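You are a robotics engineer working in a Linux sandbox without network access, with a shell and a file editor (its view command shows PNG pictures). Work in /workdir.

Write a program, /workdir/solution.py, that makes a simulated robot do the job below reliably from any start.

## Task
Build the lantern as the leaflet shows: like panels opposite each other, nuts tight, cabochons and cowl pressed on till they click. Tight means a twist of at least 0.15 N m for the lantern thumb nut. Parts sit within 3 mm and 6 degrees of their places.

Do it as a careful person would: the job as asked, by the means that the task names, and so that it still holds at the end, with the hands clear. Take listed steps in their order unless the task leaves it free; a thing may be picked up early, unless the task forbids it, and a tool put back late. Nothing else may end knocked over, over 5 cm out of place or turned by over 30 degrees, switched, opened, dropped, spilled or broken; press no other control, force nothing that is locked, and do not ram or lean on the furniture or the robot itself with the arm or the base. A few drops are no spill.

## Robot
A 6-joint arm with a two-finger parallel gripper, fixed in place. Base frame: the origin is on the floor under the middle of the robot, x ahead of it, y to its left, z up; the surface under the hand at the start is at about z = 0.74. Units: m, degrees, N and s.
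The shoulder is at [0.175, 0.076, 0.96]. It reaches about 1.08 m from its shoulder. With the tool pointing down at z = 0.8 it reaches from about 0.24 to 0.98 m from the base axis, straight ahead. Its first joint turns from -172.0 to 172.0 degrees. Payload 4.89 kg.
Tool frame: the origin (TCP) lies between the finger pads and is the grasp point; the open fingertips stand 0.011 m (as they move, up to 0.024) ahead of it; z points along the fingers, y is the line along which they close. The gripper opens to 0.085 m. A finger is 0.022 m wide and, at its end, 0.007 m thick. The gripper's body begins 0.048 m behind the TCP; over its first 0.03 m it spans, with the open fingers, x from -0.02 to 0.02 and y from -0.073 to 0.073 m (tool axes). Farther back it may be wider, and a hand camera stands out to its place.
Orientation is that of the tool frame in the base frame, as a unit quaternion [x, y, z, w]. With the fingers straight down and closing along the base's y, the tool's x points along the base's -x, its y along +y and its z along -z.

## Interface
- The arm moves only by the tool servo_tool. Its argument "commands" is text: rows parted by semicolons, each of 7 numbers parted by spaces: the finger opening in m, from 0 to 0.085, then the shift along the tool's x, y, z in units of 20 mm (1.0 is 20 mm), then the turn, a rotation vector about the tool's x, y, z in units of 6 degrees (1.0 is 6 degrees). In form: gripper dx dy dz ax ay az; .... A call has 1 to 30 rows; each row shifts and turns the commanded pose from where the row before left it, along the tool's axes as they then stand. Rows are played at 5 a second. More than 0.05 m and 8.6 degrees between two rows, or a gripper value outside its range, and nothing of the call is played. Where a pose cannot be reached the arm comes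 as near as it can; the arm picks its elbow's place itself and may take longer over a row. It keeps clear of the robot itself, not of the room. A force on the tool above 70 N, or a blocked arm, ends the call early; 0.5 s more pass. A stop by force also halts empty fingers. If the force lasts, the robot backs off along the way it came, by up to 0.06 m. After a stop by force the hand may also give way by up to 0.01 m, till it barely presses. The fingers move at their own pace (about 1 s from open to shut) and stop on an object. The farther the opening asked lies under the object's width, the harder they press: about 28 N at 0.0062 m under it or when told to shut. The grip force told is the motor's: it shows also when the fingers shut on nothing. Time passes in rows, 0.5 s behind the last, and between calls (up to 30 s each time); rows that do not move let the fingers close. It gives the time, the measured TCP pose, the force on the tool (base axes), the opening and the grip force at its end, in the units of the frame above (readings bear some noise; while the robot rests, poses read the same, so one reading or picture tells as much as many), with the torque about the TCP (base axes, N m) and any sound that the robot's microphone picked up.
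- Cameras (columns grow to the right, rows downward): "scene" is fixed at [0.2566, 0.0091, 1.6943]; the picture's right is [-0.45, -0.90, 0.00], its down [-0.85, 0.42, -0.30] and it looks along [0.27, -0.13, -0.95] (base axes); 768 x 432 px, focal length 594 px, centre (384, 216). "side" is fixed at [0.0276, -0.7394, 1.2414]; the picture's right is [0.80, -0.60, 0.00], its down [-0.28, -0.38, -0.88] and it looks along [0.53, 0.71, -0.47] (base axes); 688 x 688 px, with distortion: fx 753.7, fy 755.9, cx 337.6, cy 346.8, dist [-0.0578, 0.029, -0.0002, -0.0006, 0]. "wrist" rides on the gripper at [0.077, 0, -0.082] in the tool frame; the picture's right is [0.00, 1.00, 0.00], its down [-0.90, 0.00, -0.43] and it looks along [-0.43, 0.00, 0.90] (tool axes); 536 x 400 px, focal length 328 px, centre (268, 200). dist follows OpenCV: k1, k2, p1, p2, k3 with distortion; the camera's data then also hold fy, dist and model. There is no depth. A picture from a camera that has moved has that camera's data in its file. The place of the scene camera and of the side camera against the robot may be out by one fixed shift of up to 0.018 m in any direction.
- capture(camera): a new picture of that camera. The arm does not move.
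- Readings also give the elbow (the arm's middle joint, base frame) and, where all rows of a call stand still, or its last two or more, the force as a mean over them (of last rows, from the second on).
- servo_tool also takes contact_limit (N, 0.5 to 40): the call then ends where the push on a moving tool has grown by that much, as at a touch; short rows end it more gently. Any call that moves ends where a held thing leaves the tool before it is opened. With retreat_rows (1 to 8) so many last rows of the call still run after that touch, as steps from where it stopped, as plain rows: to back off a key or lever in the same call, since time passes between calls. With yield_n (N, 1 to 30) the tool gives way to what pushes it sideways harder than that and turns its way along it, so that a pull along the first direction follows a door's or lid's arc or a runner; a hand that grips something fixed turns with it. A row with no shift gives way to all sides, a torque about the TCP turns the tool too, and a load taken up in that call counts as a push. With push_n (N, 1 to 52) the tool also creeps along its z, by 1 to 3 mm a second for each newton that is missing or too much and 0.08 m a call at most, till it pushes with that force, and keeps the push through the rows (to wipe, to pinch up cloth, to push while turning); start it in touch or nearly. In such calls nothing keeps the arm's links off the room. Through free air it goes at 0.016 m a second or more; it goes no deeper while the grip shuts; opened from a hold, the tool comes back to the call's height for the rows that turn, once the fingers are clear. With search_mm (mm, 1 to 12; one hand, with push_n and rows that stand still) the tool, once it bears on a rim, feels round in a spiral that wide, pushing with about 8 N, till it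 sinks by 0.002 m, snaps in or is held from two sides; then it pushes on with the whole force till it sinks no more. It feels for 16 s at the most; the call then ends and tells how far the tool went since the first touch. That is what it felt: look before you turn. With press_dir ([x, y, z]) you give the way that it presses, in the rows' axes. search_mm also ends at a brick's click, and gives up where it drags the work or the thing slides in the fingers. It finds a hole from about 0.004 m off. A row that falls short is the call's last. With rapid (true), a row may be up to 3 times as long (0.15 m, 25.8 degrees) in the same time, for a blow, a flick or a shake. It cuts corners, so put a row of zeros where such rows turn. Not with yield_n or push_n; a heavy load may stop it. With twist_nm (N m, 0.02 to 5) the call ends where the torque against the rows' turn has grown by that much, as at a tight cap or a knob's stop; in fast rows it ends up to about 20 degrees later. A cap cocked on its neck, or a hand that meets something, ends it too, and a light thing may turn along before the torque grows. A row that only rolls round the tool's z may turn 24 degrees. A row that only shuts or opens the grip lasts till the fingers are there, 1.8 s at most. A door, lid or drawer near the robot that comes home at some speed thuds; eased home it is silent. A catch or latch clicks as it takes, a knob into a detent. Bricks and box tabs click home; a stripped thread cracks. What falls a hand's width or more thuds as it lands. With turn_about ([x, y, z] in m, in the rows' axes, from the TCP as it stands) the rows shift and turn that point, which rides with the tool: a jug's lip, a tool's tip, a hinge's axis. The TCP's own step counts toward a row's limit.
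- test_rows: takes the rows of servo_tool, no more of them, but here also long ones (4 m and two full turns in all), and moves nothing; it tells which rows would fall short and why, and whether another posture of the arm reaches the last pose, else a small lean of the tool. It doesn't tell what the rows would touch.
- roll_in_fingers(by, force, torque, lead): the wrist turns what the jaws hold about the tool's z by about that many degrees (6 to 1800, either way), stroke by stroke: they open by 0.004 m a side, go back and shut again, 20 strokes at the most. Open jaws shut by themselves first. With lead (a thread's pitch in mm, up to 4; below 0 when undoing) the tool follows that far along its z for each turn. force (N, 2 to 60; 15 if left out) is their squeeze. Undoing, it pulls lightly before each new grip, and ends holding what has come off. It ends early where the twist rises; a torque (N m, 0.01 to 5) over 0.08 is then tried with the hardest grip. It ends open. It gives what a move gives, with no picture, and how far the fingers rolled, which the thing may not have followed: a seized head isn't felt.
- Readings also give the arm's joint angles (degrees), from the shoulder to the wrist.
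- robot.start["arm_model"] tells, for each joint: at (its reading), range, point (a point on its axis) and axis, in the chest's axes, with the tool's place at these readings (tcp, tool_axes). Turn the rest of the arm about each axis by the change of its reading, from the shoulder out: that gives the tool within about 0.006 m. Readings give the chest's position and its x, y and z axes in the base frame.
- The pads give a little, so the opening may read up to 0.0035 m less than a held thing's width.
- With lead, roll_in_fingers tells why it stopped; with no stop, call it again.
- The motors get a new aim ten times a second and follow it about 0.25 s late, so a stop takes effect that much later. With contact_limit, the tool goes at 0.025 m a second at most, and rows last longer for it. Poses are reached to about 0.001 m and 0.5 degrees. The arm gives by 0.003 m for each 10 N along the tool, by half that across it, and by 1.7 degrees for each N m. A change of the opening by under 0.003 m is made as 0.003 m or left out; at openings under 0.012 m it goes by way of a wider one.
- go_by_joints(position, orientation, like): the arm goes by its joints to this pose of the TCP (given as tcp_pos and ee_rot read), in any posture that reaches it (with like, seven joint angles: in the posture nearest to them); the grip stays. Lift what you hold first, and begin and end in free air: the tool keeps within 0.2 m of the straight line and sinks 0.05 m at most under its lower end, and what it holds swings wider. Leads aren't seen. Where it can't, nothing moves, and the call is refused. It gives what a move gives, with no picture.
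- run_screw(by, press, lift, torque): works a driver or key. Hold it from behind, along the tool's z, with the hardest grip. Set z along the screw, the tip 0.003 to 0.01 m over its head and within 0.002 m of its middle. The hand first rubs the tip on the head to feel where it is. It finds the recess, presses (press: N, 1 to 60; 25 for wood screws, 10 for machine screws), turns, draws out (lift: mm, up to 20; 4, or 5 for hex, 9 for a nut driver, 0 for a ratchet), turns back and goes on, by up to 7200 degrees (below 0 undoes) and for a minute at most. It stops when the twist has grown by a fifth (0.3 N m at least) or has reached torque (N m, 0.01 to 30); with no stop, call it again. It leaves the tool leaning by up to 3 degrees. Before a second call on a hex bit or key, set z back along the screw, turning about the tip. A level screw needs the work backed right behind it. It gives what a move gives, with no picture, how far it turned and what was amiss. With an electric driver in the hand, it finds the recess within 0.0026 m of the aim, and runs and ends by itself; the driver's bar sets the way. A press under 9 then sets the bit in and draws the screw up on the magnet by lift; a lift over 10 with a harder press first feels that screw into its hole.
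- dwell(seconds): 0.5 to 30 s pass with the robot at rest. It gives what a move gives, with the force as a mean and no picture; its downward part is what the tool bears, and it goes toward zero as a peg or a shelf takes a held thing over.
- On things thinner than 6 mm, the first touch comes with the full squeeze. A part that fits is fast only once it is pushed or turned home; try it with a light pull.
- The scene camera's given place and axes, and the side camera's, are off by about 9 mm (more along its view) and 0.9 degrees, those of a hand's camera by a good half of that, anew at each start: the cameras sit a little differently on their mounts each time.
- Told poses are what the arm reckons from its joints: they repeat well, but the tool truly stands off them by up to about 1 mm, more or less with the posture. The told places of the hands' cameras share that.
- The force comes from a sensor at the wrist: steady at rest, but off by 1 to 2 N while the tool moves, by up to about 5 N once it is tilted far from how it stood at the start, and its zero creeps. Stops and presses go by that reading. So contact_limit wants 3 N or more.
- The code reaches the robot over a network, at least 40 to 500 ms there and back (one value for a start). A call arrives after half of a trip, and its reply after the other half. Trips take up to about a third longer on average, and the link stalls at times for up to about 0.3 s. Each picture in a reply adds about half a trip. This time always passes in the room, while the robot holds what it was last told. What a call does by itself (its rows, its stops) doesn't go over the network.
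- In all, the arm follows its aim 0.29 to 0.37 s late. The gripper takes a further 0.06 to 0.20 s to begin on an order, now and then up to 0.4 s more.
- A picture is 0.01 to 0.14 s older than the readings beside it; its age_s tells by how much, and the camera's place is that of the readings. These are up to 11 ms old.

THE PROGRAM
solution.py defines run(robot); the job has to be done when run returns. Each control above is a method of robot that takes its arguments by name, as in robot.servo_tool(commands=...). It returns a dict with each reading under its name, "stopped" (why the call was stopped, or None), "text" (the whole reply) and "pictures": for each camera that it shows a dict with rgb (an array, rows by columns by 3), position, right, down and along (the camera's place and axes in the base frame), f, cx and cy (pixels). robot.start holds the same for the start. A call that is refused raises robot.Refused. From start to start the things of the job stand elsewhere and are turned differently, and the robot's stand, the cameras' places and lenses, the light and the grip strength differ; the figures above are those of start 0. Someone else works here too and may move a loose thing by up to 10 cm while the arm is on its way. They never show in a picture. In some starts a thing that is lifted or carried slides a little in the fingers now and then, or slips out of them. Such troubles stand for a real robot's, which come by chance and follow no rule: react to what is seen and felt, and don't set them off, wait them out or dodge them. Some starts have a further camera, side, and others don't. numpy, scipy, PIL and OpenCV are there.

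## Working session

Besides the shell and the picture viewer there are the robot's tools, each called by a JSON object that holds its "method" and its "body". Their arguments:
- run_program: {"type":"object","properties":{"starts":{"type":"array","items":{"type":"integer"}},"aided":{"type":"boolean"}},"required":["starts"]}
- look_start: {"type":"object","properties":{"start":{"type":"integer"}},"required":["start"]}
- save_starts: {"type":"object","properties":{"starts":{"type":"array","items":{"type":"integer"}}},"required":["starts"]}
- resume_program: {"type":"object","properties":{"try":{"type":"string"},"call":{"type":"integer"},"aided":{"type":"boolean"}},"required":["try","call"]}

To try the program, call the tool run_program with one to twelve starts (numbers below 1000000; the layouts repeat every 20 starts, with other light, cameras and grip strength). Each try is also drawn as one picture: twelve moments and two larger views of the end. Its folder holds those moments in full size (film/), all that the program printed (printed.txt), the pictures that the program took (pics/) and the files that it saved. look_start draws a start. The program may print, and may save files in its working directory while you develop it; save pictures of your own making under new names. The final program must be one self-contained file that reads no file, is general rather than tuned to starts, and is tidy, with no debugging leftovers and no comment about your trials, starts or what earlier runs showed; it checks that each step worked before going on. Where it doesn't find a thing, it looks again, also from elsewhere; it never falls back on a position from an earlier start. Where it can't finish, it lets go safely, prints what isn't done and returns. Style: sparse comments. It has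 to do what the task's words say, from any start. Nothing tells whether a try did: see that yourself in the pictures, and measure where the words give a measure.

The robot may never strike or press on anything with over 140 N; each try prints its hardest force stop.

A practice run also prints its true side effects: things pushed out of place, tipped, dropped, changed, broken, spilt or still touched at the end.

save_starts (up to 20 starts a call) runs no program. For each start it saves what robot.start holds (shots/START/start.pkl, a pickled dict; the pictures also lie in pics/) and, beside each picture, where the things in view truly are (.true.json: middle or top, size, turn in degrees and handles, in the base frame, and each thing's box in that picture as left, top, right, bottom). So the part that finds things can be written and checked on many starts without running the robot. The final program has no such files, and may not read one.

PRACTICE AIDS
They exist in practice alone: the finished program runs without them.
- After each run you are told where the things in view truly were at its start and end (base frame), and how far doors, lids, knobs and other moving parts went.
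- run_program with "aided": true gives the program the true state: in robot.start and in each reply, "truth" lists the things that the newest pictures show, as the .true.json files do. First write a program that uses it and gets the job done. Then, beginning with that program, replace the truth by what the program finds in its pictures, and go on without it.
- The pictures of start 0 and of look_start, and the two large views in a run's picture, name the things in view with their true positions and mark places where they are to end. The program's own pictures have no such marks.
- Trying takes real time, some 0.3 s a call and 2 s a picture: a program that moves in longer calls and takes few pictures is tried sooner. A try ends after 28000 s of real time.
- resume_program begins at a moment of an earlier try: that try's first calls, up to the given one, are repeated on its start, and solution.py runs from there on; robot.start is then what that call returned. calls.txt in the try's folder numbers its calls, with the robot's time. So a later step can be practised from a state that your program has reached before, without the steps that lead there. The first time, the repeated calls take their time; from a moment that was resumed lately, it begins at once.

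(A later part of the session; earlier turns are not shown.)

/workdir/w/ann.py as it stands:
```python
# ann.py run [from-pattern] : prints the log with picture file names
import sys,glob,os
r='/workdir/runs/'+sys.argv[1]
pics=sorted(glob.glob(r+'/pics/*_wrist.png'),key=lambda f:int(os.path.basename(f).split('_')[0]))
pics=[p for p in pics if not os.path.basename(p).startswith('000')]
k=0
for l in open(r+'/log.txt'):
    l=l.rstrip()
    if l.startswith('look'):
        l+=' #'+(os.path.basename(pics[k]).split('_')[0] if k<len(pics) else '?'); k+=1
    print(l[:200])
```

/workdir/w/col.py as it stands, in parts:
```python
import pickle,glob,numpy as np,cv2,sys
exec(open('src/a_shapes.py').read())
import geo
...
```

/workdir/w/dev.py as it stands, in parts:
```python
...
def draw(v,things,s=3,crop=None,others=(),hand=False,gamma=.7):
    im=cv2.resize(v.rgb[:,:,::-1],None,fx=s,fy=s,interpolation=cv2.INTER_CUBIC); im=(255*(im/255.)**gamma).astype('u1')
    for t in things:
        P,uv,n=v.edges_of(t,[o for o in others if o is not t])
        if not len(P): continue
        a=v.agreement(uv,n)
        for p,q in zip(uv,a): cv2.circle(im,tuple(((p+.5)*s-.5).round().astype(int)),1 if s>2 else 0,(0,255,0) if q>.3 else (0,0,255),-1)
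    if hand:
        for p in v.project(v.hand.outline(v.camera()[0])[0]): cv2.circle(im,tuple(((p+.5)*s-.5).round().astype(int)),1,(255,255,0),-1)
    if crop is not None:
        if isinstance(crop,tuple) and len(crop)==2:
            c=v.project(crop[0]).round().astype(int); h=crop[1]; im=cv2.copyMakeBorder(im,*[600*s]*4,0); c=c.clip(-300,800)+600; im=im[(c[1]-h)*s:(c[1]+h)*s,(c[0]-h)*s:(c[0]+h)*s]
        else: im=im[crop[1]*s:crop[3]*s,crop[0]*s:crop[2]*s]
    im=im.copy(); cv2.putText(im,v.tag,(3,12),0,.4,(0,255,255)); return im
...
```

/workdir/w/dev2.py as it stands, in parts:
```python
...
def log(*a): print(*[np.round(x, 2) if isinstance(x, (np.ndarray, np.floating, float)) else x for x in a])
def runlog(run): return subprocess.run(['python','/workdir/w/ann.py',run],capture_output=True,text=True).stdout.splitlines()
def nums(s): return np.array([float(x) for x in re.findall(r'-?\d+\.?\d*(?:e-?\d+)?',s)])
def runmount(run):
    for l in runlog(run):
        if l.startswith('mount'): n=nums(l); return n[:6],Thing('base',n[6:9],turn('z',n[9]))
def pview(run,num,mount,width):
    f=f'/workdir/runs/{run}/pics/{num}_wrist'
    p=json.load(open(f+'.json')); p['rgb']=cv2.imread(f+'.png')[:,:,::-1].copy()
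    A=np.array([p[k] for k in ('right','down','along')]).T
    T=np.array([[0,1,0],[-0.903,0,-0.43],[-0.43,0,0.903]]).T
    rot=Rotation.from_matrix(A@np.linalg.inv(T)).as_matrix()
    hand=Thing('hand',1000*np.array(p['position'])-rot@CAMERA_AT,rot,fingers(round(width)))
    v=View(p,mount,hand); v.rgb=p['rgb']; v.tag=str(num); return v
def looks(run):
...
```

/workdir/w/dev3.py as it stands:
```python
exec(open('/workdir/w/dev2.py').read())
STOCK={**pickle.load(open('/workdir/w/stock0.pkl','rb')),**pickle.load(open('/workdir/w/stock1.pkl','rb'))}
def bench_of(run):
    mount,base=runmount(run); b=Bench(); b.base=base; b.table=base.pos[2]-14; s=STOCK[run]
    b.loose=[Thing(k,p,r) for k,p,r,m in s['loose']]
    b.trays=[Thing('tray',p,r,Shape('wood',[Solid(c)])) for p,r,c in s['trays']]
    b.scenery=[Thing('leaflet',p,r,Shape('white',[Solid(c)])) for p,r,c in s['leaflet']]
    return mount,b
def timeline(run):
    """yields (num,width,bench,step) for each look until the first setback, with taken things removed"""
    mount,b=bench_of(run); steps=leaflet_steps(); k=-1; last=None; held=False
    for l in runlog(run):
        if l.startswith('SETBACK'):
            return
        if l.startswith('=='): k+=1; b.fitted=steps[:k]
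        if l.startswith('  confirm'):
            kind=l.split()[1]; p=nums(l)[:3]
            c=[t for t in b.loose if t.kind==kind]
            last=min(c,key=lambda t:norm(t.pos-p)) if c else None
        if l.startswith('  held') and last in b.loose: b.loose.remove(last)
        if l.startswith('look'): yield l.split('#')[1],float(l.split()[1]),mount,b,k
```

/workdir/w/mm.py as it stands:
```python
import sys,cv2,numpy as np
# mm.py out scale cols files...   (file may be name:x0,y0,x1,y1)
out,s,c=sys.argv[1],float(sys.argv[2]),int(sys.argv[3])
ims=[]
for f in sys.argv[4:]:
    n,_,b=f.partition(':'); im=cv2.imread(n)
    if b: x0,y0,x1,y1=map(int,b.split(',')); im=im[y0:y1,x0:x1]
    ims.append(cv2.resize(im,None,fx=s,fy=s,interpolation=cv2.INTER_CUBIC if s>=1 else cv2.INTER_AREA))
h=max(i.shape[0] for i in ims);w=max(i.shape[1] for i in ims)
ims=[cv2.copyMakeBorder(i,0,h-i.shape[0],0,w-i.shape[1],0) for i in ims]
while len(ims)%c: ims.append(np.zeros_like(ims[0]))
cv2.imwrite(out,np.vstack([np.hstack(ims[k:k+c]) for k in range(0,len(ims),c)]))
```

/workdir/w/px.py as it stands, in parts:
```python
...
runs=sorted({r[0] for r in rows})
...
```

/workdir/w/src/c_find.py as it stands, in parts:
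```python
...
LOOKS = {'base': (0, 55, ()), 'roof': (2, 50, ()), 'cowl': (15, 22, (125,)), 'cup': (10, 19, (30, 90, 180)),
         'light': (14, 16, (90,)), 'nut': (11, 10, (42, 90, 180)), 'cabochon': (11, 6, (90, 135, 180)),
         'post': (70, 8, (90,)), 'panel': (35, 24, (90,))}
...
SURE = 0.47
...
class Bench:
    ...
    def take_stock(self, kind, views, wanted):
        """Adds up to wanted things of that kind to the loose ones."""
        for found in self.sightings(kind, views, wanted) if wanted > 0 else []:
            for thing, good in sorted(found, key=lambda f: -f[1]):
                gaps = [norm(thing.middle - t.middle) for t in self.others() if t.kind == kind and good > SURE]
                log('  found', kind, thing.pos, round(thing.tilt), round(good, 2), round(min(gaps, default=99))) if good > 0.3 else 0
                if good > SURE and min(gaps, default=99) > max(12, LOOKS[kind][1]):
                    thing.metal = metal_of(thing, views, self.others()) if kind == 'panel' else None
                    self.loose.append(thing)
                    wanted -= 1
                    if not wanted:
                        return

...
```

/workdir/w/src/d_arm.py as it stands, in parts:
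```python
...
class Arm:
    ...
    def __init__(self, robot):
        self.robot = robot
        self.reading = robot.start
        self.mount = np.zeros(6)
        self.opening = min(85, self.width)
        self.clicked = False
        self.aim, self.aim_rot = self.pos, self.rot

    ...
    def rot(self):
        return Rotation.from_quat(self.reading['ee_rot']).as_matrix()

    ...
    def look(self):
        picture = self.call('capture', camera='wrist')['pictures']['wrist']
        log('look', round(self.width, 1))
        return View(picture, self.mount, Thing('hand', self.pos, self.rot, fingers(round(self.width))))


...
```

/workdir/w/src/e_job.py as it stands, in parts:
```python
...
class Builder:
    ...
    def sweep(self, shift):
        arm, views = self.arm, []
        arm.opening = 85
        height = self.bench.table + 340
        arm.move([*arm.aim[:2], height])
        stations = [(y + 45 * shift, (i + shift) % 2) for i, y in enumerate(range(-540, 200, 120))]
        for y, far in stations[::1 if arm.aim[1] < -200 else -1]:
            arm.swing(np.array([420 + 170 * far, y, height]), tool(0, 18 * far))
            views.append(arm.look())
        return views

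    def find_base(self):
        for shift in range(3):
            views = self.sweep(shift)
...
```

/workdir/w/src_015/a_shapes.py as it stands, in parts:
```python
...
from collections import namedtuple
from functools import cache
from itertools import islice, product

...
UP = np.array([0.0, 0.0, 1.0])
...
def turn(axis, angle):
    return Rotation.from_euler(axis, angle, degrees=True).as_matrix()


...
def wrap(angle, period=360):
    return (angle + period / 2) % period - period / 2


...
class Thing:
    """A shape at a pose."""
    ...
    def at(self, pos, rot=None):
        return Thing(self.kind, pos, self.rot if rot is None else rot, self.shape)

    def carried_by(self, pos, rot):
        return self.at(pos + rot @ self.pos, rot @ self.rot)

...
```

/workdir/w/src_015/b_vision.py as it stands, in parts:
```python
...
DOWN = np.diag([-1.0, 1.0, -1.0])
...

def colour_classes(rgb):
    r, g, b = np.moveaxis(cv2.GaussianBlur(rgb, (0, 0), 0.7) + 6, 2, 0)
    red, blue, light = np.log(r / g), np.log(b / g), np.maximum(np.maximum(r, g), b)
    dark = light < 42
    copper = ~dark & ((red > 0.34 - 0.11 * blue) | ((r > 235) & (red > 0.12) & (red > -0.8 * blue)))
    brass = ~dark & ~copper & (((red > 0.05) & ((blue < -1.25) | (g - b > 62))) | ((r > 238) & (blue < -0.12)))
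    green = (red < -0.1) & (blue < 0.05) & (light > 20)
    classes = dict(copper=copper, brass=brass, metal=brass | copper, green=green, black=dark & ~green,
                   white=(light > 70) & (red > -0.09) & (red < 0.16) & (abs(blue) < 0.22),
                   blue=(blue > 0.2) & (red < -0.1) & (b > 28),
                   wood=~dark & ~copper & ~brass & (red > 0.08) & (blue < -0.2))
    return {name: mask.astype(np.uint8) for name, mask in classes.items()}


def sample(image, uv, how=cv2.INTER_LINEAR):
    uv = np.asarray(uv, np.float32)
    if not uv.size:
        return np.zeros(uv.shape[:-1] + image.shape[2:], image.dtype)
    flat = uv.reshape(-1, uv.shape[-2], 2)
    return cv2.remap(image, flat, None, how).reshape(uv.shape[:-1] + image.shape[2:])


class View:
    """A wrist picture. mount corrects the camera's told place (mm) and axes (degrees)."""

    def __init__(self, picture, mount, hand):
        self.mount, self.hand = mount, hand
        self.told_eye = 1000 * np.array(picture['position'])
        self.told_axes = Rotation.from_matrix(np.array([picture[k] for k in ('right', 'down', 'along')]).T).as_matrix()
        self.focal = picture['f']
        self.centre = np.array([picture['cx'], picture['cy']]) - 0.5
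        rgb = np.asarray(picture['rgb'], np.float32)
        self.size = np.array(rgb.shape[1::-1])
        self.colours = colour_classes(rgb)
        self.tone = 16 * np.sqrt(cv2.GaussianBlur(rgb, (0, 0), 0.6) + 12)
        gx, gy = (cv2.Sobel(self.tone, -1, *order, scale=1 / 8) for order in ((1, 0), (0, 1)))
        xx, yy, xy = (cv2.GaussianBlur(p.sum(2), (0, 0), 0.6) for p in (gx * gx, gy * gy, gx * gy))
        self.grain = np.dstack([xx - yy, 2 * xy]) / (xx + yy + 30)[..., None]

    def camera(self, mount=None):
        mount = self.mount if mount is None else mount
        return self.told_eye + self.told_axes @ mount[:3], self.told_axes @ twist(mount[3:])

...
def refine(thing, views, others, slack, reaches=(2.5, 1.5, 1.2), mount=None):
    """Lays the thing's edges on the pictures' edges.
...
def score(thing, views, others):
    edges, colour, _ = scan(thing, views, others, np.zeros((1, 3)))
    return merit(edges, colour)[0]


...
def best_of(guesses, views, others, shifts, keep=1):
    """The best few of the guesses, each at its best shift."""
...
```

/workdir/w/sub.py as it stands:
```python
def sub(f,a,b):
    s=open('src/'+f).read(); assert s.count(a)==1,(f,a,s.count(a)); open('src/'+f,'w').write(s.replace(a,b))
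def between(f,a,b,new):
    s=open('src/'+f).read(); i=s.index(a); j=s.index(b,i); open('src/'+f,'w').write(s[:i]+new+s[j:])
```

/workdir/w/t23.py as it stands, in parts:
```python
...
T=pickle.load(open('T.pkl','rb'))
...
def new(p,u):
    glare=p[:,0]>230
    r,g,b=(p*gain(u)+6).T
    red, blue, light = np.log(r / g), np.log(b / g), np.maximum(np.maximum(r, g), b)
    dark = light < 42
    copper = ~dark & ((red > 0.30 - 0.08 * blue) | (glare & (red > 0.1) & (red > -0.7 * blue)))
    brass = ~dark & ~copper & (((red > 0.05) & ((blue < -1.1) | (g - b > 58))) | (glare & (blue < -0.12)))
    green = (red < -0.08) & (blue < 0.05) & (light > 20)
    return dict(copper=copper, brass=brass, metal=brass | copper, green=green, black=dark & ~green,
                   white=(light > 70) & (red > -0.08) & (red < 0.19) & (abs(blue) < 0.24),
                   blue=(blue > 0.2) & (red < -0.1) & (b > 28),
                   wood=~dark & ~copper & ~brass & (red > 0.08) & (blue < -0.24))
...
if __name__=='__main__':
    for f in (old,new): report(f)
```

View /workdir/w/a.png

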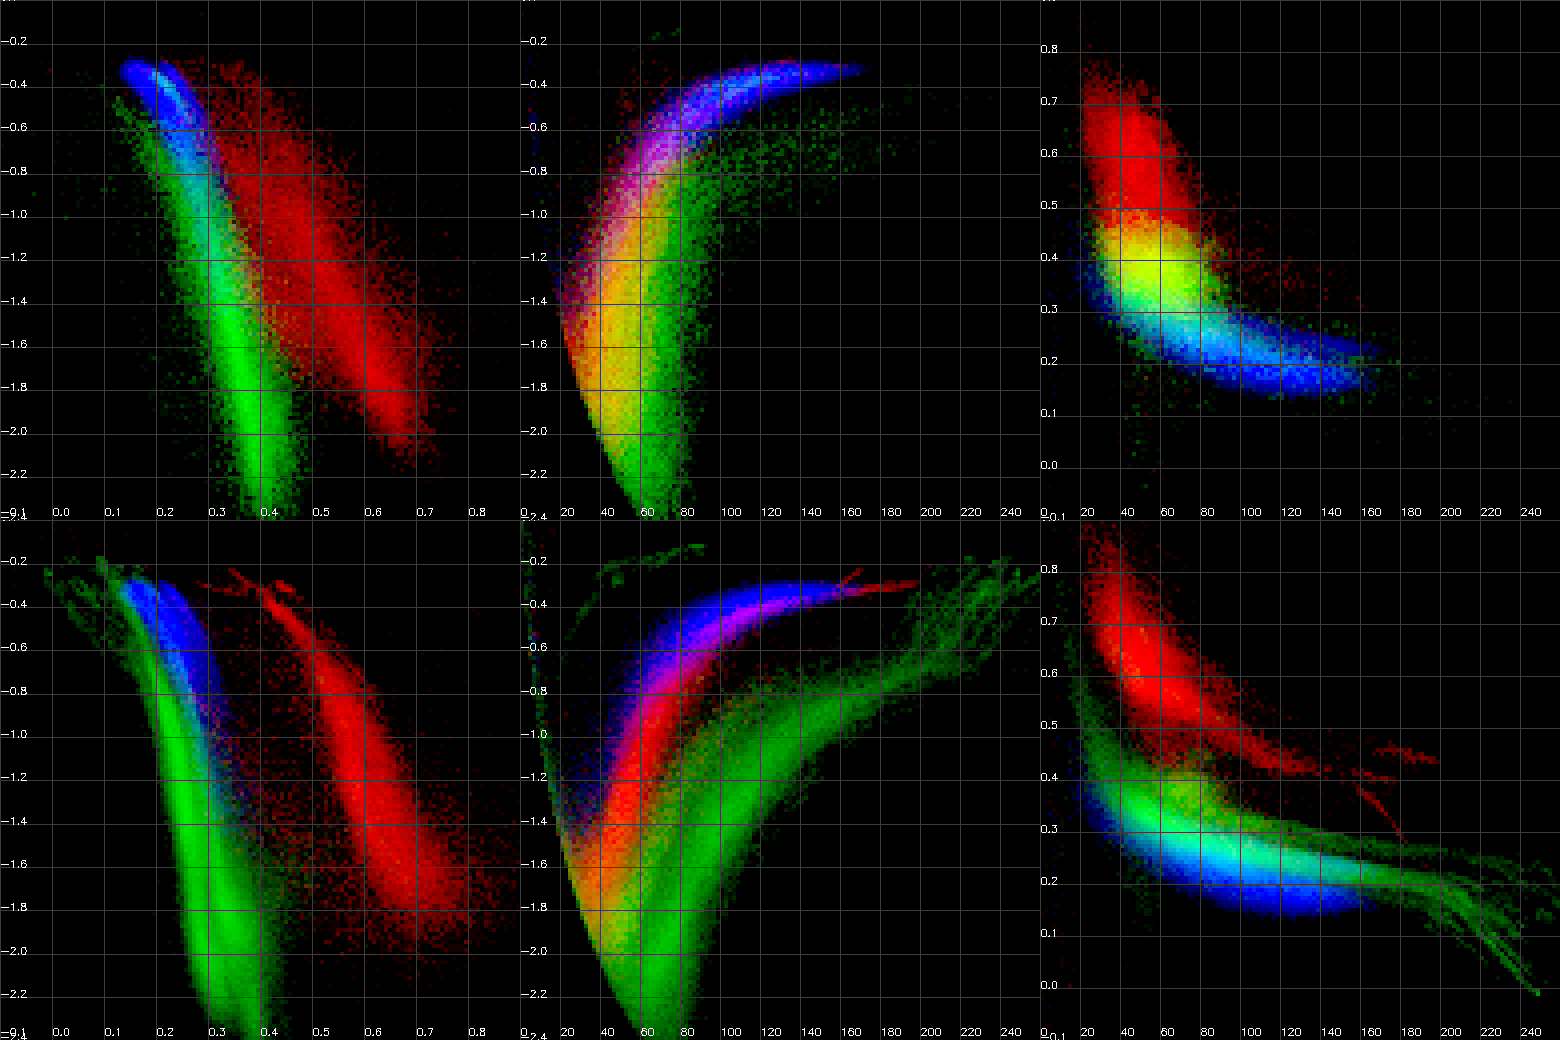

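```bash
cd /workdir/w; python - <<'E'
s=open('t23.py').read()
s=s.replace("(red > 0.30 - 0.08 * blue)","(red > 0.26 - 0.12 * blue)").replace("(blue < -1.1) | (g - b > 58)","(blue < -1.25) | (0.9 * g - b > 38)").replace("for f in (old,new)","for f in (new,)")
open('t23.py','w').write(s)
E
python t23.py; cat > t25.py <<'E'
from t23 import *
# per-panel redness
import collections
for u in runs:
    out=[]
    for close in (0,1):
        d=collections.defaultdict(list)
        for r in rows:
            if r[0]==u and r[3] in('bpanel','cpanel') and (r[2]>=0)==close: d[r[3],r[4]].append(r[5])
        o=[]
        for k in sorted(d):
            c=new(np.vstack(d[k]),u); o.append(c['copper'].sum()/c['metal'].sum())
        out.append(np.array(o))
    print(u,*out)
E
python t25.py
```

```text
survey
  table     | green 0.70-1.00 p5 0.65 | white 0.00-0.06 p5 0.00 | blue 0.00-0.00 p5 0.00 | black 0.00-0.02 p5 0.00
  wood      | wood 0.95-0.99 p5 0.92 | metal 0.00-0.05 p5 0.00 | brass 0.00-0.03 p5 0.00 | copper 0.00-0.02 p5 0.00 | white 0.00-0.00 p5 0.00
  bpanel    | metal 0.59-0.98 p5 0.51 | brass 0.58-0.98 p5 0.46 | copper 0.00-0.13 p5 0.00
  cpanel    | metal 0.84-1.00 p5 0.85 | copper 0.84-1.00 p5 0.83 | brass 0.00-0.04 p5 0.00
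  roof      | copper 0.93-0.99 p5 0.89 | brass 0.01-0.06 p5 0.00
  cup       | copper 1.00-1.00 p5 1.00 | brass 0.00-0.00 p5 0.00
  nut       | brass 0.96-1.00 p5 0.93 | copper 0.00-0.03 p5 0.00
  cowl      | brass 0.99-1.00 p5 1.00
  Lbase     | brass 0.92-1.00 p5 0.91 | copper 0.00-0.07 p5 0.00
  light     | white 0.43-0.91 p5 0.48
  cabochon  | blue 0.92-1.00 p5 0.93
  post      | black 0.79-0.94 p5 0.46
close
  table     | green 0.85-1.00 p5 0.82 | white 0.00-0.04 p5 0.00 | blue 0.00-0.00 p5 0.00 | black 0.00-0.03 p5 0.00
  wood      | wood 0.84-1.00 p5 0.88 | metal 0.00-0.16 p5 0.00 | brass 0.00-0.15 p5 0.00 | copper 0.00-0.02 p5 0.00 | white 0.00-0.00 p5 0.00
  bpanel    | metal 0.60-1.00 p5 0.51 | brass 0.57-1.00 p5 0.46 | copper 0.00-0.04 p5 0.00
  cpanel    | metal 0.86-1.00 p5 0.70 | copper 0.78-1.00 p5 0.53 | brass 0.00-0.11 p5 0.00
  Lpanel    | metal 0.44-0.96 p5 0.38
  roof      | copper 0.92-0.98 p5 0.88 | brass 0.02-0.07 p5 0.00
  Lroof     | copper 0.88-1.00 p5 0.74 | brass 0.00-0.10 p5 0.00
  cup       | copper 0.99-1.00 p5 1.00 | brass 0.00-0.00 p5 0.00
  Lcup      | copper 0.54-0.87 p5 0.15
  nut       | brass 0.80-1.00 p5 0.89 | copper 0.00-0.02 p5 0.00
  Lnut      | brass 0.88-0.95 p5 0.76 | copper 0.05-0.10 p5 0.00
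  cowl      | brass 0.96-1.00 p5 0.97
  Lbase     | brass 0.62-1.00 p5 0.10 | copper 0.00-0.31 p5 0.00
  light     | white 0.73-0.90 p5 0.64
  Llight    | white 0.76-0.99 p5 0.00
  cabochon  | blue 0.90-1.00 p5 0.93
  post      | black 0.96-1.00 p5 0.94
  Lpost     | black 0.69-0.94 p5 0.22
014_start0 [0.04 0.01 1.   1.  ] [0.11 0.01 1.   1.  ]
014_start15 [0.   0.   1.   0.97] [0.   0.   0.98 0.83]
014_start2 [0.01 0.   1.   0.96] [0.01 0.   0.9  0.86]
015_start23 [0. 0. 1. 1.] [0.   0.   0.97 0.96]
015_start24 [0.02 0.02 1.   1.  ] []
015_start25 [0.01 0.   0.99 0.87] [0.03 0.01 0.97 0.89]
015_start26 [0.1  0.06 1.   1.  ] []
015_start29 [0.   0.01 1.   1.  ] [0.02 0.   1.   0.95]
015_start36 [0. 0. 1. 1.] []
015_start37 [0. 0. 1. 1.] [0.06 0.   0.98 0.91]
015_start38 [0.01 0.   1.   1.  ] [0.01 0.   1.   0.97]
018_start27 [0. 0. 1. 1.] [0.02 0.   0.99 0.94]
018_start28 [0. 0. 1. 1.] [0.   1.   0.88]
018_start30 [0.   0.   1.   0.99] [0.01 0.   0.98 0.94]
018_start31 [0. 0. 1. 1.] [0.06 0.   1.   0.87]
018_start32 [0.83 0.   1.   1.  ] [0.7  0.   1.   0.97]
018_start33 [0.   0.01 1.   1.  ] []
018_start34 [0.   0.01 1.   1.  ] [0.01 0.   0.97 0.89]
018_start35 [0.   0.   1.   0.94] [0.01 0.   1.   0.8 ]
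018_start39 [0.02 0.   1.   1.  ] [0.02 0.   1.   0.93]
018_start40 [0. 0. 1. 1.] [0.01 0.   0.98 0.85]
018_start41 [0. 0. 1. 1.] [0.]
018_start42 [0.01 0.   1.   0.98] [0.01 0.   0.97 0.88]
```

```bash
cd /workdir/w; python - <<'E'
import t23
from t23 import *
for pw,bp in ((0.8,1),(0.8,0),(1,0),(1,0.5),(0.9,0.3)):
    def gain(u):
        g=np.array([60,76,64])/T[u]; return (g/g[1])**pw*g[1]**bp
    t23.gain=gain
    out=[]
    for name,c in (('wood','metal'),('bpanel','brass'),('bpanel','copper'),('cpanel','copper'),('light','white'),('post','black'),('table','black')):
        per=np.array([new(np.vstack([r[5] for r in rows if r[3]==name and r[0]==u]),u)[c].mean() for u in runs])
        out.append(f'{name}:{c} {per.min():.2f}({runs[per.argmin()][9:]})-{per.max():.2f}({runs[per.argmax()][9:]})')
    print(pw,bp,*out)
E
```

```text
0.8 1 wood:metal 0.01(23)-0.05(0) bpanel:brass 0.70(32)-0.97(41) bpanel:copper 0.00(15)-0.07(26) cpanel:copper 0.82(15)-1.00(24) light:white 0.79(23)-0.90(2) post:black 0.79(41)-0.98(23) table:black 0.00(24)-0.02(27)
0.8 0 wood:metal 0.01(36)-0.03(32) bpanel:brass 0.68(26)-0.95(29) bpanel:copper 0.00(15)-0.07(26) cpanel:copper 0.82(15)-1.00(24) light:white 0.79(23)-0.90(2) post:black 0.86(36)-0.98(26) table:black 0.00(24)-0.02(27)
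1 0 wood:metal 0.01(23)-0.03(32) bpanel:brass 0.68(32)-0.95(29) bpanel:copper 0.00(15)-0.07(24) cpanel:copper 0.82(15)-1.00(24) light:white 0.79(23)-0.90(2) post:black 0.86(36)-0.98(26) table:black 0.00(36)-0.02(27)
1 0.5 wood:metal 0.01(23)-0.03(32) bpanel:brass 0.69(32)-0.95(29) bpanel:copper 0.00(15)-0.07(26) cpanel:copper 0.82(15)-1.00(24) light:white 0.79(23)-0.90(2) post:black 0.84(36)-0.97(23) table:black 0.00(24)-0.02(27)
0.9 0.3 wood:metal 0.01(23)-0.03(32) bpanel:brass 0.69(32)-0.95(29) bpanel:copper 0.00(15)-0.07(26) cpanel:copper 0.82(15)-1.00(24) light:white 0.79(23)-0.90(2) post:black 0.85(36)-0.98(26) table:black 0.00(24)-0.02(27)
```

```bash
cd /workdir/w; cp -r src src_018; cat sub.py; python - <<'E'
from sub import *
between('b_vision.py','def colour_classes(rgb):','def sample(','''TABLE_GREEN = np.array([60, 76, 64])


def white_balance(views):
    """The gains that give the table its usual green."""
    pixels = np.vstack([cv2.blur(view.rgb, (8, 8))[::8, ::8].reshape(-1, 3) for view in views])
    r, g, b = pixels.T
    table = pixels[(g > 0.96 * r) & (g > 0.9 * b) & (g > 25) & (g < 130)]
    gains = TABLE_GREEN / np.median(table, axis=0) if len(table) else np.ones(3)
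    return (gains / gains[1]) ** 0.9


def colour_classes(rgb, gains):
    rgb = cv2.GaussianBlur(rgb, (0, 0), 0.7)
    r, g, b = np.moveaxis(rgb * gains + 6, 2, 0)
    red, blue, light = np.log(r / g), np.log(b / g), np.maximum(np.maximum(r, g), b)
    dark, glare = light < 42, rgb[..., 0] > 230
    copper = ~dark & ((red > 0.26 - 0.12 * blue) | (glare & (red > 0.1) & (red > -0.7 * blue)))
    brass = ~dark & ~copper & (((red > 0.05) & ((blue < -1.25) | (0.9 * g - b > 38))) | (glare & (blue < -0.12)))
    green = (red < -0.08) & (blue < 0.05) & (light > 20)
    classes = dict(copper=copper, brass=brass, metal=brass | copper, green=green, black=dark & ~green,
                   white=(light > 70) & (red > -0.08) & (red < 0.19) & (abs(blue) < 0.24),
                   blue=(blue > 0.2) & (red < -0.1) & (b > 28),
                   wood=~dark & ~copper & ~brass & (red > 0.08) & (blue < -0.24))
    return {name: mask.astype(np.uint8) for name, mask in classes.items()}


''')
sub('b_vision.py','''    """A wrist picture. mount corrects the camera's told place (mm) and axes (degrees)."""

    def __init__(self, picture, mount, hand):
        self.mount, self.hand = mount, hand
''','''    """A wrist picture. mount corrects the camera's told place (mm) and axes (degrees), gains its colour cast."""

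    def __init__(self, picture, mount, gains, hand):
        self.mount, self.gains, self.hand = mount, gains, hand
''')
sub('b_vision.py','''        rgb = np.asarray(picture['rgb'], np.float32)
        self.size = np.array(rgb.shape[1::-1])
        self.colours = colour_classes(rgb)
        self.tone = 16 * np.sqrt(cv2.GaussianBlur(rgb, (0, 0), 0.6) + 12)
''','''        self.rgb = np.asarray(picture['rgb'], np.float32)
        self.size = np.array(self.rgb.shape[1::-1])
        self.tone = 16 * np.sqrt(cv2.GaussianBlur(self.rgb, (0, 0), 0.6) + 12)
''')
sub('b_vision.py','''    def camera(self, mount=None):''','''    @cached_property
    def colours(self):
        return colour_classes(self.rgb, self.gains)

    def camera(self, mount=None):''')
sub('a_shapes.py','from functools import cache\n','from functools import cache, cached_property\n')
sub('d_arm.py','        self.mount = np.zeros(6)\n','        self.mount, self.gains = np.zeros(6), np.ones(3)\n')
sub('d_arm.py','View(picture, self.mount, Thing','View(picture, self.mount, self.gains, Thing')
sub('e_job.py','''            views.append(arm.look())
        return views

    def find_base''','''            views.append(arm.look())
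        arm.gains[:] = white_balance(views)
        return views

    def find_base''')
sub('c_find.py','''if good > SURE and min(gaps, default=99) > max(12, LOOKS[kind][1]):''','''if good > SURE and min(gaps, default=99) > (60 if kind == 'panel' else max(12, LOOKS[kind][1])):''')
s=open('dev2.py').read()
s=s.replace("    v=View(p,mount,hand); v.rgb=p['rgb']; v.tag=str(num); return v","    v=View(p,mount,rungains(run),hand); v.tag=str(num); return v")
s+='''
@functools.cache
def rungains(run):
    class V: pass
    vs=[]
    for f in sorted(glob.glob(f'/workdir/runs/{run}/pics/*_wrist.png'),key=lambda f:int(os.path.basename(f).split('_')[0]))[1:8]:
        v=V(); v.rgb=cv2.imread(f)[:,:,::-1].astype('f4'); vs.append(v)
    return white_balance(vs)
'''
open('dev2.py','w').write(s)
s=open('dev.py').read()
s=s.replace("im=cv2.resize(v.rgb[:,:,::-1],","im=cv2.resize(v.rgb[:,:,::-1].astype('u1'),")
open('dev.py','w').write(s)
E
python ann.py 018_start27 | awk '/== roof/{f=1} f' | head -90
```

```text
def sub(f,a,b):
    s=open('src/'+f).read(); assert s.count(a)==1,(f,a,s.count(a)); open('src/'+f,'w').write(s.replace(a,b))
def between(f,a,b,new):
    s=open('src/'+f).read(); i=s.index(a); j=s.index(b,i); open('src/'+f,'w').write(s[:i]+new+s[j:])
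== roof 488.6
look 54.8 #281
  confirm roof [ 737.54 -391.7   754.07] [-0.02  0.37  0.73] 0.0 18.5 0.71
look 54.3 #283
  confirm roof [ 737.48 -391.64  754.16] [-0.07  0.06  0.09] 0.0 18.4 0.66
  at grasp [ 0.02 -0.16 -0.03] [ 0.23 -0.  ] 54
  held [ 0.02  0.   28.54] 41.3 32.1
look 40.8 #291
  hold 0.28 2.0 0.41
  SLID [ 0.04  0.08 30.14]
  lantern [ 666.56 -205.48  753.36] 4.15 [0.39 0.1 ] -0.11 0.68
  over [ 0.52  0.57 20.8 ] [-14.08   0.  ]
  lowered 14.7 [0.56 0.08] [-1.3 -0.6 -2.5] stopped in row 8: the force on the tool changed by
look 40.8 #294
  hold 0.45 0.0 0.45
  pushed 8 {'search_mm': 3} [ 3.26  0.28 -3.5 ] [-0.3  1.9  4.9]
  lowered 11.4 [-0.2 -0.4] [-0.8 -0.5 -2.1] stopped in row 3: the force on the tool changed by
look 40.5 #299
  hold 0.26 -3.0 0.41
  SLID [ 0.06  0.06 26.77]
  pushed 8 {'search_mm': 3} [ 2.5 -0.5 -1. ] [-2.3  0.1  4.8]
  lowered 13.8 [0.1 0. ] [-0.4 -0.5 -2.6] stopped in row 4: the force on the tool changed by
look 40.5 #303
  hold 0.37 -0.5 0.37
  pushed 8 {'search_mm': 3} [ 2.5 -0.7  0. ] [-0.3  1.6  4.9]
look 40.5 #307
  hold 0.34 0.0 0.34
SETBACK the roof did not go in 573.2 [ 674.7 -206.8  877.9] 40.5
look 40.5 #312
  hold 0.34 0.0 0.34
  lantern [ 666.76 -205.69  753.36] 4.11 [ 0.2  -0.21] -0.03 0.67
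  over [ 0.1   0.37 20.77] [-14.11   0.  ]
  lowered 13.9 [-0.15  0.28] [-1.2 -0.3 -2.6] stopped in row 8: the force on the tool changed by
look 40.5 #315
  hold 0.4 0.0 0.4
  pushed 8 {'search_mm': 3} [ 0.15 -3.02  0.1 ] [-0.2 -0.2  3.2]
  lowered 14.0 [-0.8  0.2] [-1.1 -0.5 -1.7] stopped in row 4: the force on the tool changed by
look 40.5 #319
  hold 0.38 0.0 0.38
  pushed 8 {'search_mm': 3} [-0.5 -2.5 -0.1] [1.5 0.9 6. ]
  lowered 14.0 [-0.1  0. ] [-0.5 -0.5 -2.3] stopped in row 4: the force on the tool changed by
look 40.5 #323
  hold 0.4 0.0 0.4
  pushed 8 {'search_mm': 3} [-0.1 -2.8  0.1] [-0.5  0.5  4. ]
look 40.5 #326
  hold 0.39 0.0 0.39
SETBACK the roof did not go in 640.7 [ 665.1 -213.6  878.2] 40.5
  MISSED [-0.1  0.1 -2.6] [-0.4  0.  -3.1]
look 40.5 #332
  hold 0.34 0.5 0.35
  lantern [ 666.53 -205.73  753.36] 4.03 [-0.23 -0.04] -0.08 0.66
  over [-0.07 -0.2  20.87] [-14.19   0.  ]
  lowered 13.8 [ 0.26 -0.1 ] [-1.2  0.3 -2.2] stopped in row 8: the force on the tool changed by
look 40.5 #335
  hold 0.41 0.0 0.41
  pushed 8 {'search_mm': 3} [ 0.76 -3.2   0.1 ] [ 0.  -0.4  4. ]
  lowered 13.9 [-0.3 -0.1] [-0.1  0.1 -2. ] stopped in row 3: the force on the tool changed by
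look 40.5 #338
  hold 0.41 0.0 0.41
  pushed 8 {'search_mm': 3} [-0.3 -3.   0. ] [0.2 0.1 5.4]
  lowered 13.9 [0.1 0. ] [-0.7  0.  -1.7] stopped in row 3: the force on the tool changed by
look 40.5 #343
  hold 0.39 0.0 0.39
  pushed 8 {'search_mm': 3} [-0.1 -2.7 -0.1] [1.1 0.3 4.8]
look 40.5 #347
  hold 0.4 0.0 0.4
SETBACK the roof did not go in 712.0 [ 666.2 -214.8  878. ] 40.5
look 40.5 #352
  hold 0.35 0.5 0.36
  lantern [ 666.87 -206.03  753.36] 4.0 [ 0.34 -0.31] -0.03 0.67
  over [ 0.09 -0.79 20.67] [-14.22   0.  ]
  lowered 13.8 [-0.15  0.2 ] [-0.5 -0.5 -2.4] stopped in row 7: the force on the tool changed by
look 40.5 #355
  hold 0.41 0.0 0.41
  pushed 8 {'search_mm': 3} [-0.35 -2.7   0.1 ] [0.2 0.3 3.9]
  lowered 13.9 [-0.1 -0.1] [ 0.  -0.2 -1.4] stopped in row 3: the force on the tool changed by
look 40.5 #359
  hold 0.36 0.0 0.36
  pushed 8 {'search_mm': 3} [-0.1 -2.9  0. ] [1.2 0.  2.4]
  lowered 14.0 [-0.5  0. ] [-0.8  0.1 -1.4] stopped in row 3: the force on the tool changed by
look 40.5 #362
  hold 0.36 0.5 0.36
  pushed 8 {'search_mm': 3} [-0.7 -3.   0. ] [ 1.8 -0.7  3.1]
look 40.5 #364
  hold 0.29 1.0 0.36
SETBACK the roof did not go in 777.5 [ 665.8 -215.1  878.1] 40.5
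  MISSED [-0.6 -0.2 -2.6] [-0.5 -0.3 -3.4]
look 40.5 #371
  hold 0.29 0.5 0.32
  lantern [ 666.91 -206.2   753.36] 4.0 [ 0.05 -0.16] 0.0 0.65
```

```bash
cd /workdir/w; export OMP_NUM_THREADS=1; R=/workdir/runs/018_start27/pics; python mm.py a.png 0.97 3 $R/281_wrist.png $R/283_wrist.png $R/291_wrist.png $R/294_wrist.png $R/312_wrist.png $R/315_wrist.png; for r in /workdir/runs/01[458]_*; do echo $r $(python ann.py $(basename $r) | awk '/== roof/{f=1} /== nut/{f=0} f' | grep -E "confirm|held|hold|SLID|lowered|pushed" | head -7 | cut -c1-40 | sed 's/confirm roof.*//' | tr -s ' ' | tr '\n' ' '); done
```

```text
/workdir/runs/014_start0 held [-0.24 0. 28.69] 42.0 27.8 hold 0.69 0.0 0.69 lowered 0.2 [0.02 0.52] [-1.3 1.2 -3.
/workdir/runs/014_start15 held [-0.18 0. 28.1 ] 42.0 30.3 hold 0.65 0.0 0.65 lowered 0.6 [-0.03 -0.14] [ 0.2 0.5 -
/workdir/runs/014_start2 held [-0.56 0. 28.27] 42.0 23.8 hold 0.74 0.5 0.76 lowered 0.5 [ 0.47 -0.05] [ 1.2 -0.1 -
/workdir/runs/015_start23 held [-0.36 0. 28.18] 42.0 22.4 hold 0.74 0.5 0.74 lowered 0.8 [0.55 0.24] [-0.4 0. -2.
/workdir/runs/015_start24 held [ 0.04 0. 28.83] 42.0 43.0 hold 0.19 11.0 0.75 SLID [-0.08 -0.14 39.64] lowered 1.1 [-0.07 -0.28] [-0.3 0.2 -
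/workdir/runs/015_start25 held [ 0.18 0. 28.65] 40.5 34.1 hold 0.74 0.0 0.74 lowered 0.8 [0.28 0.2 ] [ 0.2 -0.1 -2.
/workdir/runs/015_start26 held [ 0.09 0. 28.31] 42.0 37.8 hold 0.63 0.5 0.68 lowered 0.2 [-0.07 0.13] [ 0.3 -0.3 -
/workdir/runs/015_start27
/workdir/runs/015_start28
/workdir/runs/015_start29 held [-0.04 0. 28.76] 40.9 33.8 hold 0.68 0.5 0.69 lowered 0.6 [-0.46 0.52] [-0.7 -0.1 -
/workdir/runs/015_start30 held [-0.14 0. 28.19] 40.4 40.7 hold 0.65 0.5 0.66 lowered 0.4 [ 0.38 -0.05] [-0.7 0.1 -
/workdir/runs/015_start34 held [-0.15 0. 28.64] 42.2 39.0 hold 0.64 0.5 0.66 lowered -0.0 [-0.04 -0.25] [-0.2 -0.5
/workdir/runs/015_start36
/workdir/runs/015_start37 held [-0.33 0. 28.72] 42.0 31.9 hold 0.71 0.0 0.71 lowered 0.8 [ 0.84 -0.02] [-0.1 -0.1 -
/workdir/runs/015_start38 held [ 0.04 0. 28.78] 41.9 24.2 hold 0.74 0.5 0.75 lowered 0.3 [-0.12 0.58] [-0.3 0.6
/workdir/runs/018_start27 held [ 0.02 0. 28.54] 41.3 32.1 hold 0.28 2.0 0.41 SLID [ 0.04 0.08 30.14] lowered 14.7 [0.56 0.08] [-1.3 -0.6 -2 hold 0.45 0.0 0.45
/workdir/runs/018_start28 held [ 0.51 0. 28.41] 42.0 33.7 hold 0.64 0.0 0.64 lowered 0.6 [-0.1 -0.06] [-0.2 0.7 -
/workdir/runs/018_start30 held [-0.14 0. 28.56] 40.4 40.9 hold 0.66 0.0 0.66 lowered 14.4 [-0.02 -0.14] [-0.9 0. hold 0.65 0.5 0.66 pushed 8 {'search_mm': 3} [ -1.72 0.
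/workdir/runs/018_start31
/workdir/runs/018_start32 held [-0.13 0. 28.33] 41.6 29.8 SETBACK stopped in row 7: the held thing held [-0.22 0. 28.78] 40.3 29.7
/workdir/runs/018_start33 held [-0.18 0. 28.52] 40.3 43.0 hold 0.63 1.0 0.67 lowered 0.7 [0.12 0.1 ] [-0.7 -0.3 -2.
/workdir/runs/018_start34 held [-0.44 0. 28.24] 42.2 39.3 hold 0.6 1.0 0.64 lowered 0.1 [ 0.37 -0.2 ] [-0.6 0.3 -
/workdir/runs/018_start35 held [-0.66 0. 28.92] 42.0 43.7 hold 0.71 0.5 0.72 lowered 0.3 [ 0.56 -0.43] [-0.4 -0.5 -
/workdir/runs/018_start39 held [-0.03 0. 27.81] 40.7 36.7 hold 0.71 0.5 0.73 lowered 0.6 [ 0.33 -0.18] [ 0.3 -0.3 -
/workdir/runs/018_start40 held [-0.13 0. 28.32] 41.9 40.2 hold 0.71 0.5 0.72 lowered 0.7 [ 0.2 -0.12] [ 1. 0. -
/workdir/runs/018_start41
/workdir/runs/018_start42
```

View /workdir/w/a.png

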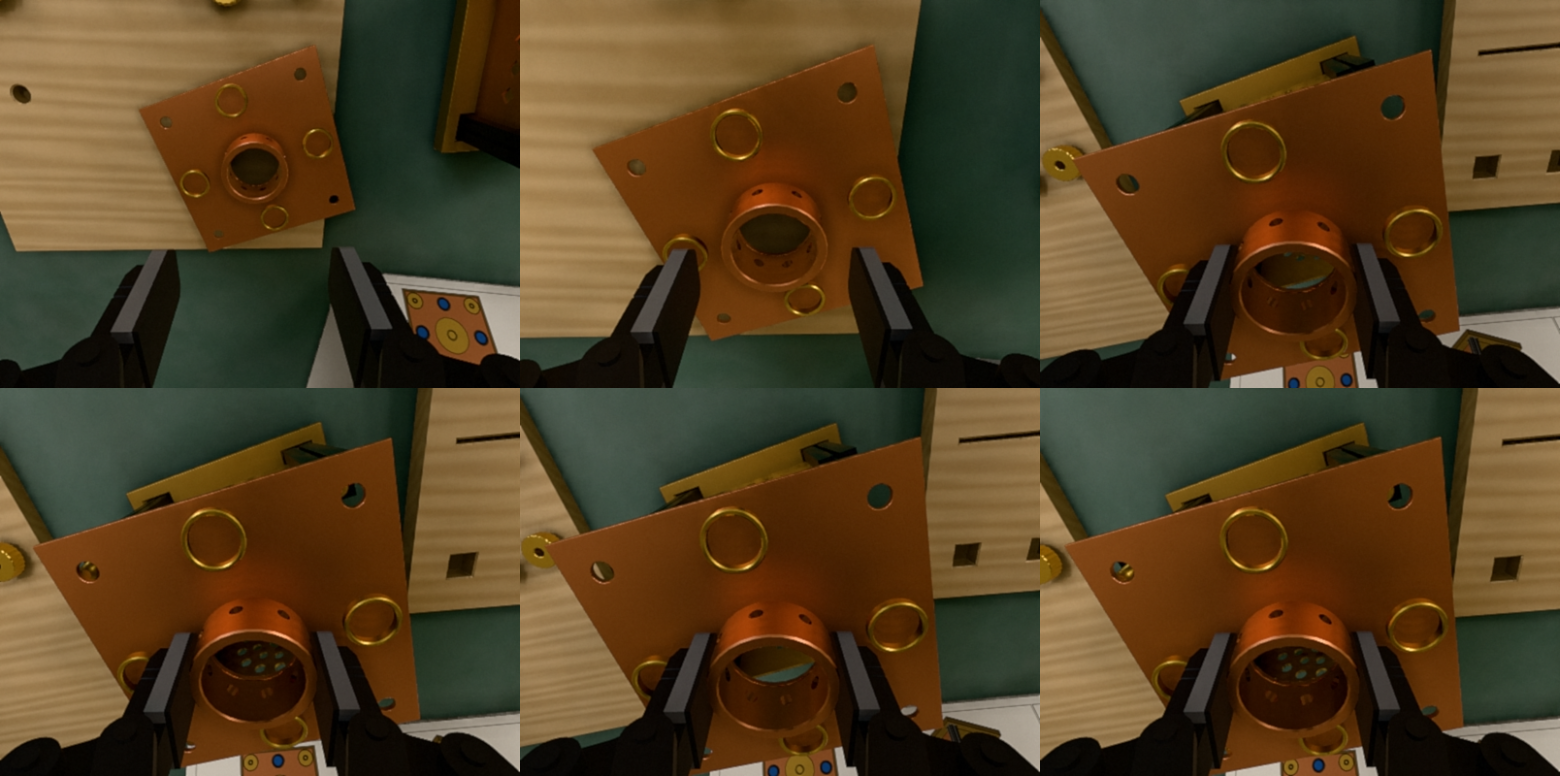

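```bash
cd /workdir/w; export OMP_NUM_THREADS=1; cat > t26.py <<'E'
exec(open('/workdir/w/dev3.py').read())
for run in [os.path.basename(r) for r in sorted(glob.glob('/workdir/runs/01[458]_*'))]:
    L=runlog(run); mount,base=runmount(run)
    i=[k for k,l in enumerate(L) if l.startswith('== roof')]
    if not i: continue
    seen=0
    for k in range(i[0],len(L)):
        l=L[k]
        if l.startswith('== nut') or seen>=3: break
        if l.startswith('  confirm'): n=nums(l); yaw=n[7]
        if l.startswith('  at grasp'): gy=nums(l)[3]
        if l.startswith('  held'): held=Thing('roof',nums(l)[:3],DOWN@turn('z',yaw-gy)); w=nums(l)[3]
        if l.startswith('  hold'):
            num=L[k-1].split('#')[1]; v=pview(run,num,mount,float(L[k-1].split()[1])); seen+=1
            part=held.carried_by(v.hand.pos,v.hand.rot)
            g=best_of([part.at(part.pos,turn('z',a)@part.rot) for a in np.arange(-8,8.1,1)],[v],[],-np.arange(-3,26,.5)[:,None]*UP)[0]
            o=[]
            for slack in ([.5,.5,2,0,0,2],[.5,.5,2,1,1,2]):
                s=refine(g,[v],[],slack,(4,2.5,1.5,1.2)); d=(s.pos-part.pos)@v.hand.rot
                o+=[d,Rotation.from_matrix(s.rot@part.rot.T).as_rotvec(degrees=True)@v.hand.rot,round(float(score(s,[v],[])),2)]
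            print(run[4:],num,round(wrap(yaw-gy,90),1),w,*o)
E
python t26.py
```

```text
start0 280 0.2 42.0 [-0.06  0.4  -0.09] [-0.    0.    0.04] 0.69 [-0.05  0.28 -0.13] [-0.46  0.03 -0.08] 0.69
start15 263 3.2 42.0 [0.43 0.26 0.  ] [0.   0.   0.01] 0.73 [0.42 0.26 0.02] [0.01 0.17 0.01] 0.74
start2 272 -0.1 42.0 [ 0.55 -0.15  0.2 ] [ 0.   -0.   -0.07] 0.76 [ 0.54 -0.16  0.2 ] [-0.01 -0.1  -0.06] 0.76
start23 274 -1.3 42.0 [ 0.08 -0.1  -0.19] [-0.    0.    0.08] 0.75 [ 0.06 -0.1  -0.21] [-0.08 -0.24  0.06] 0.75
start24 290 -29.9 42.0 [-0.11  0.19 10.59] [ 0.   -0.   -0.13] 0.75 [-0.13  0.17 10.71] [-0.12 -0.22 -0.17] 0.76
start25 270 -15.0 40.5 [0.45 0.37 0.14] [-0.    0.   -0.45] 0.76 [0.48 0.34 0.19] [-0.25  0.22 -0.48] 0.75
start26 286 -29.8 42.0 [-0.2  -0.36 -0.03] [-0.   -0.    0.13] 0.72 [-0.19 -0.37 -0.08] [-0.03  0.17  0.13] 0.72
start29 275 17.9 40.9 [ 0.21  0.01 -0.26] [ 0.   -0.    0.25] 0.72 [ 0.24  0.03 -0.32] [0.01 0.13 0.23] 0.72
start30 276 44.8 40.4 [0.25 0.14 0.1 ] [-0.   -0.   -0.09] 0.68 [ 0.29  0.15 -0.26] [-0.25  0.39 -0.14] 0.68
start34 304 1.1 42.2 [0.72 0.18 0.28] [0.   0.   0.03] 0.67 [0.73 0.14 0.27] [-0.07  0.12  0.04] 0.67
start37 270 0.0 42.0 [-0.1  -0.08 -0.15] [-0.   -0.    0.49] 0.72 [-0.04  0.02 -0.25] [ 0.25 -0.32  0.48] 0.72
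start38 276 27.0 41.9 [0.29 0.13 0.11] [ 0.    0.   -0.13] 0.76 [0.29 0.14 0.19] [ 0.08 -0.16 -0.1 ] 0.76
start27 291 18.2 41.3 [0.09 0.01 0.28] [-0.01  0.01  2.45] 0.7 [0.11 0.05 0.27] [0.1  0.14 2.45] 0.7
start27 294 18.2 41.3 [0.12 0.11 0.26] [-0.   -0.    2.59] 0.74 [0.15 0.15 0.29] [0.19 0.13 2.58] 0.74
start27 299 18.2 41.3 [ 0.5   0.11 -3.02] [-0.    0.    3.25] 0.75 [ 0.5   0.1  -3.08] [-0.08  0.1   3.21] 0.75
start28 370 30.9 42.0 [-0.2   0.08 -0.36] [0.   0.   0.13] 0.66 [-0.19  0.04 -0.46] [-0.01  0.25  0.12] 0.66
start30 268 44.7 40.4 [ 0.21  0.08 -0.32] [ 0.   -0.   -0.56] 0.67 [ 0.23  0.09 -0.52] [-0.36  0.18 -0.6 ] 0.68
start30 272 44.7 40.4 [ 0.2   0.09 -0.24] [ 0.   -0.   -0.58] 0.66 [ 0.22  0.09 -0.45] [-0.26  0.26 -0.58] 0.67
start32 289 44.5 40.3 [0.49 0.22 0.02] [ 0.   -0.   -0.17] 0.66 [ 0.53  0.19 -0.16] [ 0.02  0.28 -0.11] 0.65
start33 412 -44.5 40.3 [0.4  0.16 0.02] [-0.    0.   -0.12] 0.67 [ 0.43  0.13 -0.2 ] [-0.48  0.15 -0.09] 0.69
start34 281 0.7 42.2 [1.02 0.14 0.09] [-0.   -0.    0.01] 0.65 [1.04 0.07 0.14] [-0.19  0.24 -0.02] 0.64
start35 266 3.1 42.0 [ 0.    0.21 -0.57] [ 0.    0.   -0.02] 0.72 [-0.    0.22 -0.57] [ 0.01  0.04 -0.02] 0.72
start39 264 14.1 40.7 [ 0.26 -0.04  0.28] [ 0.   -0.   -0.06] 0.73 [ 0.24 -0.14  0.16] [-0.37 -0.02 -0.12] 0.73
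start40 265 0.1 41.9 [-0.34  0.27 -0.06] [-0.   -0.   -0.08] 0.72 [-0.31  0.24 -0.13] [ 0.07 -0.23  0.05] 0.72
```

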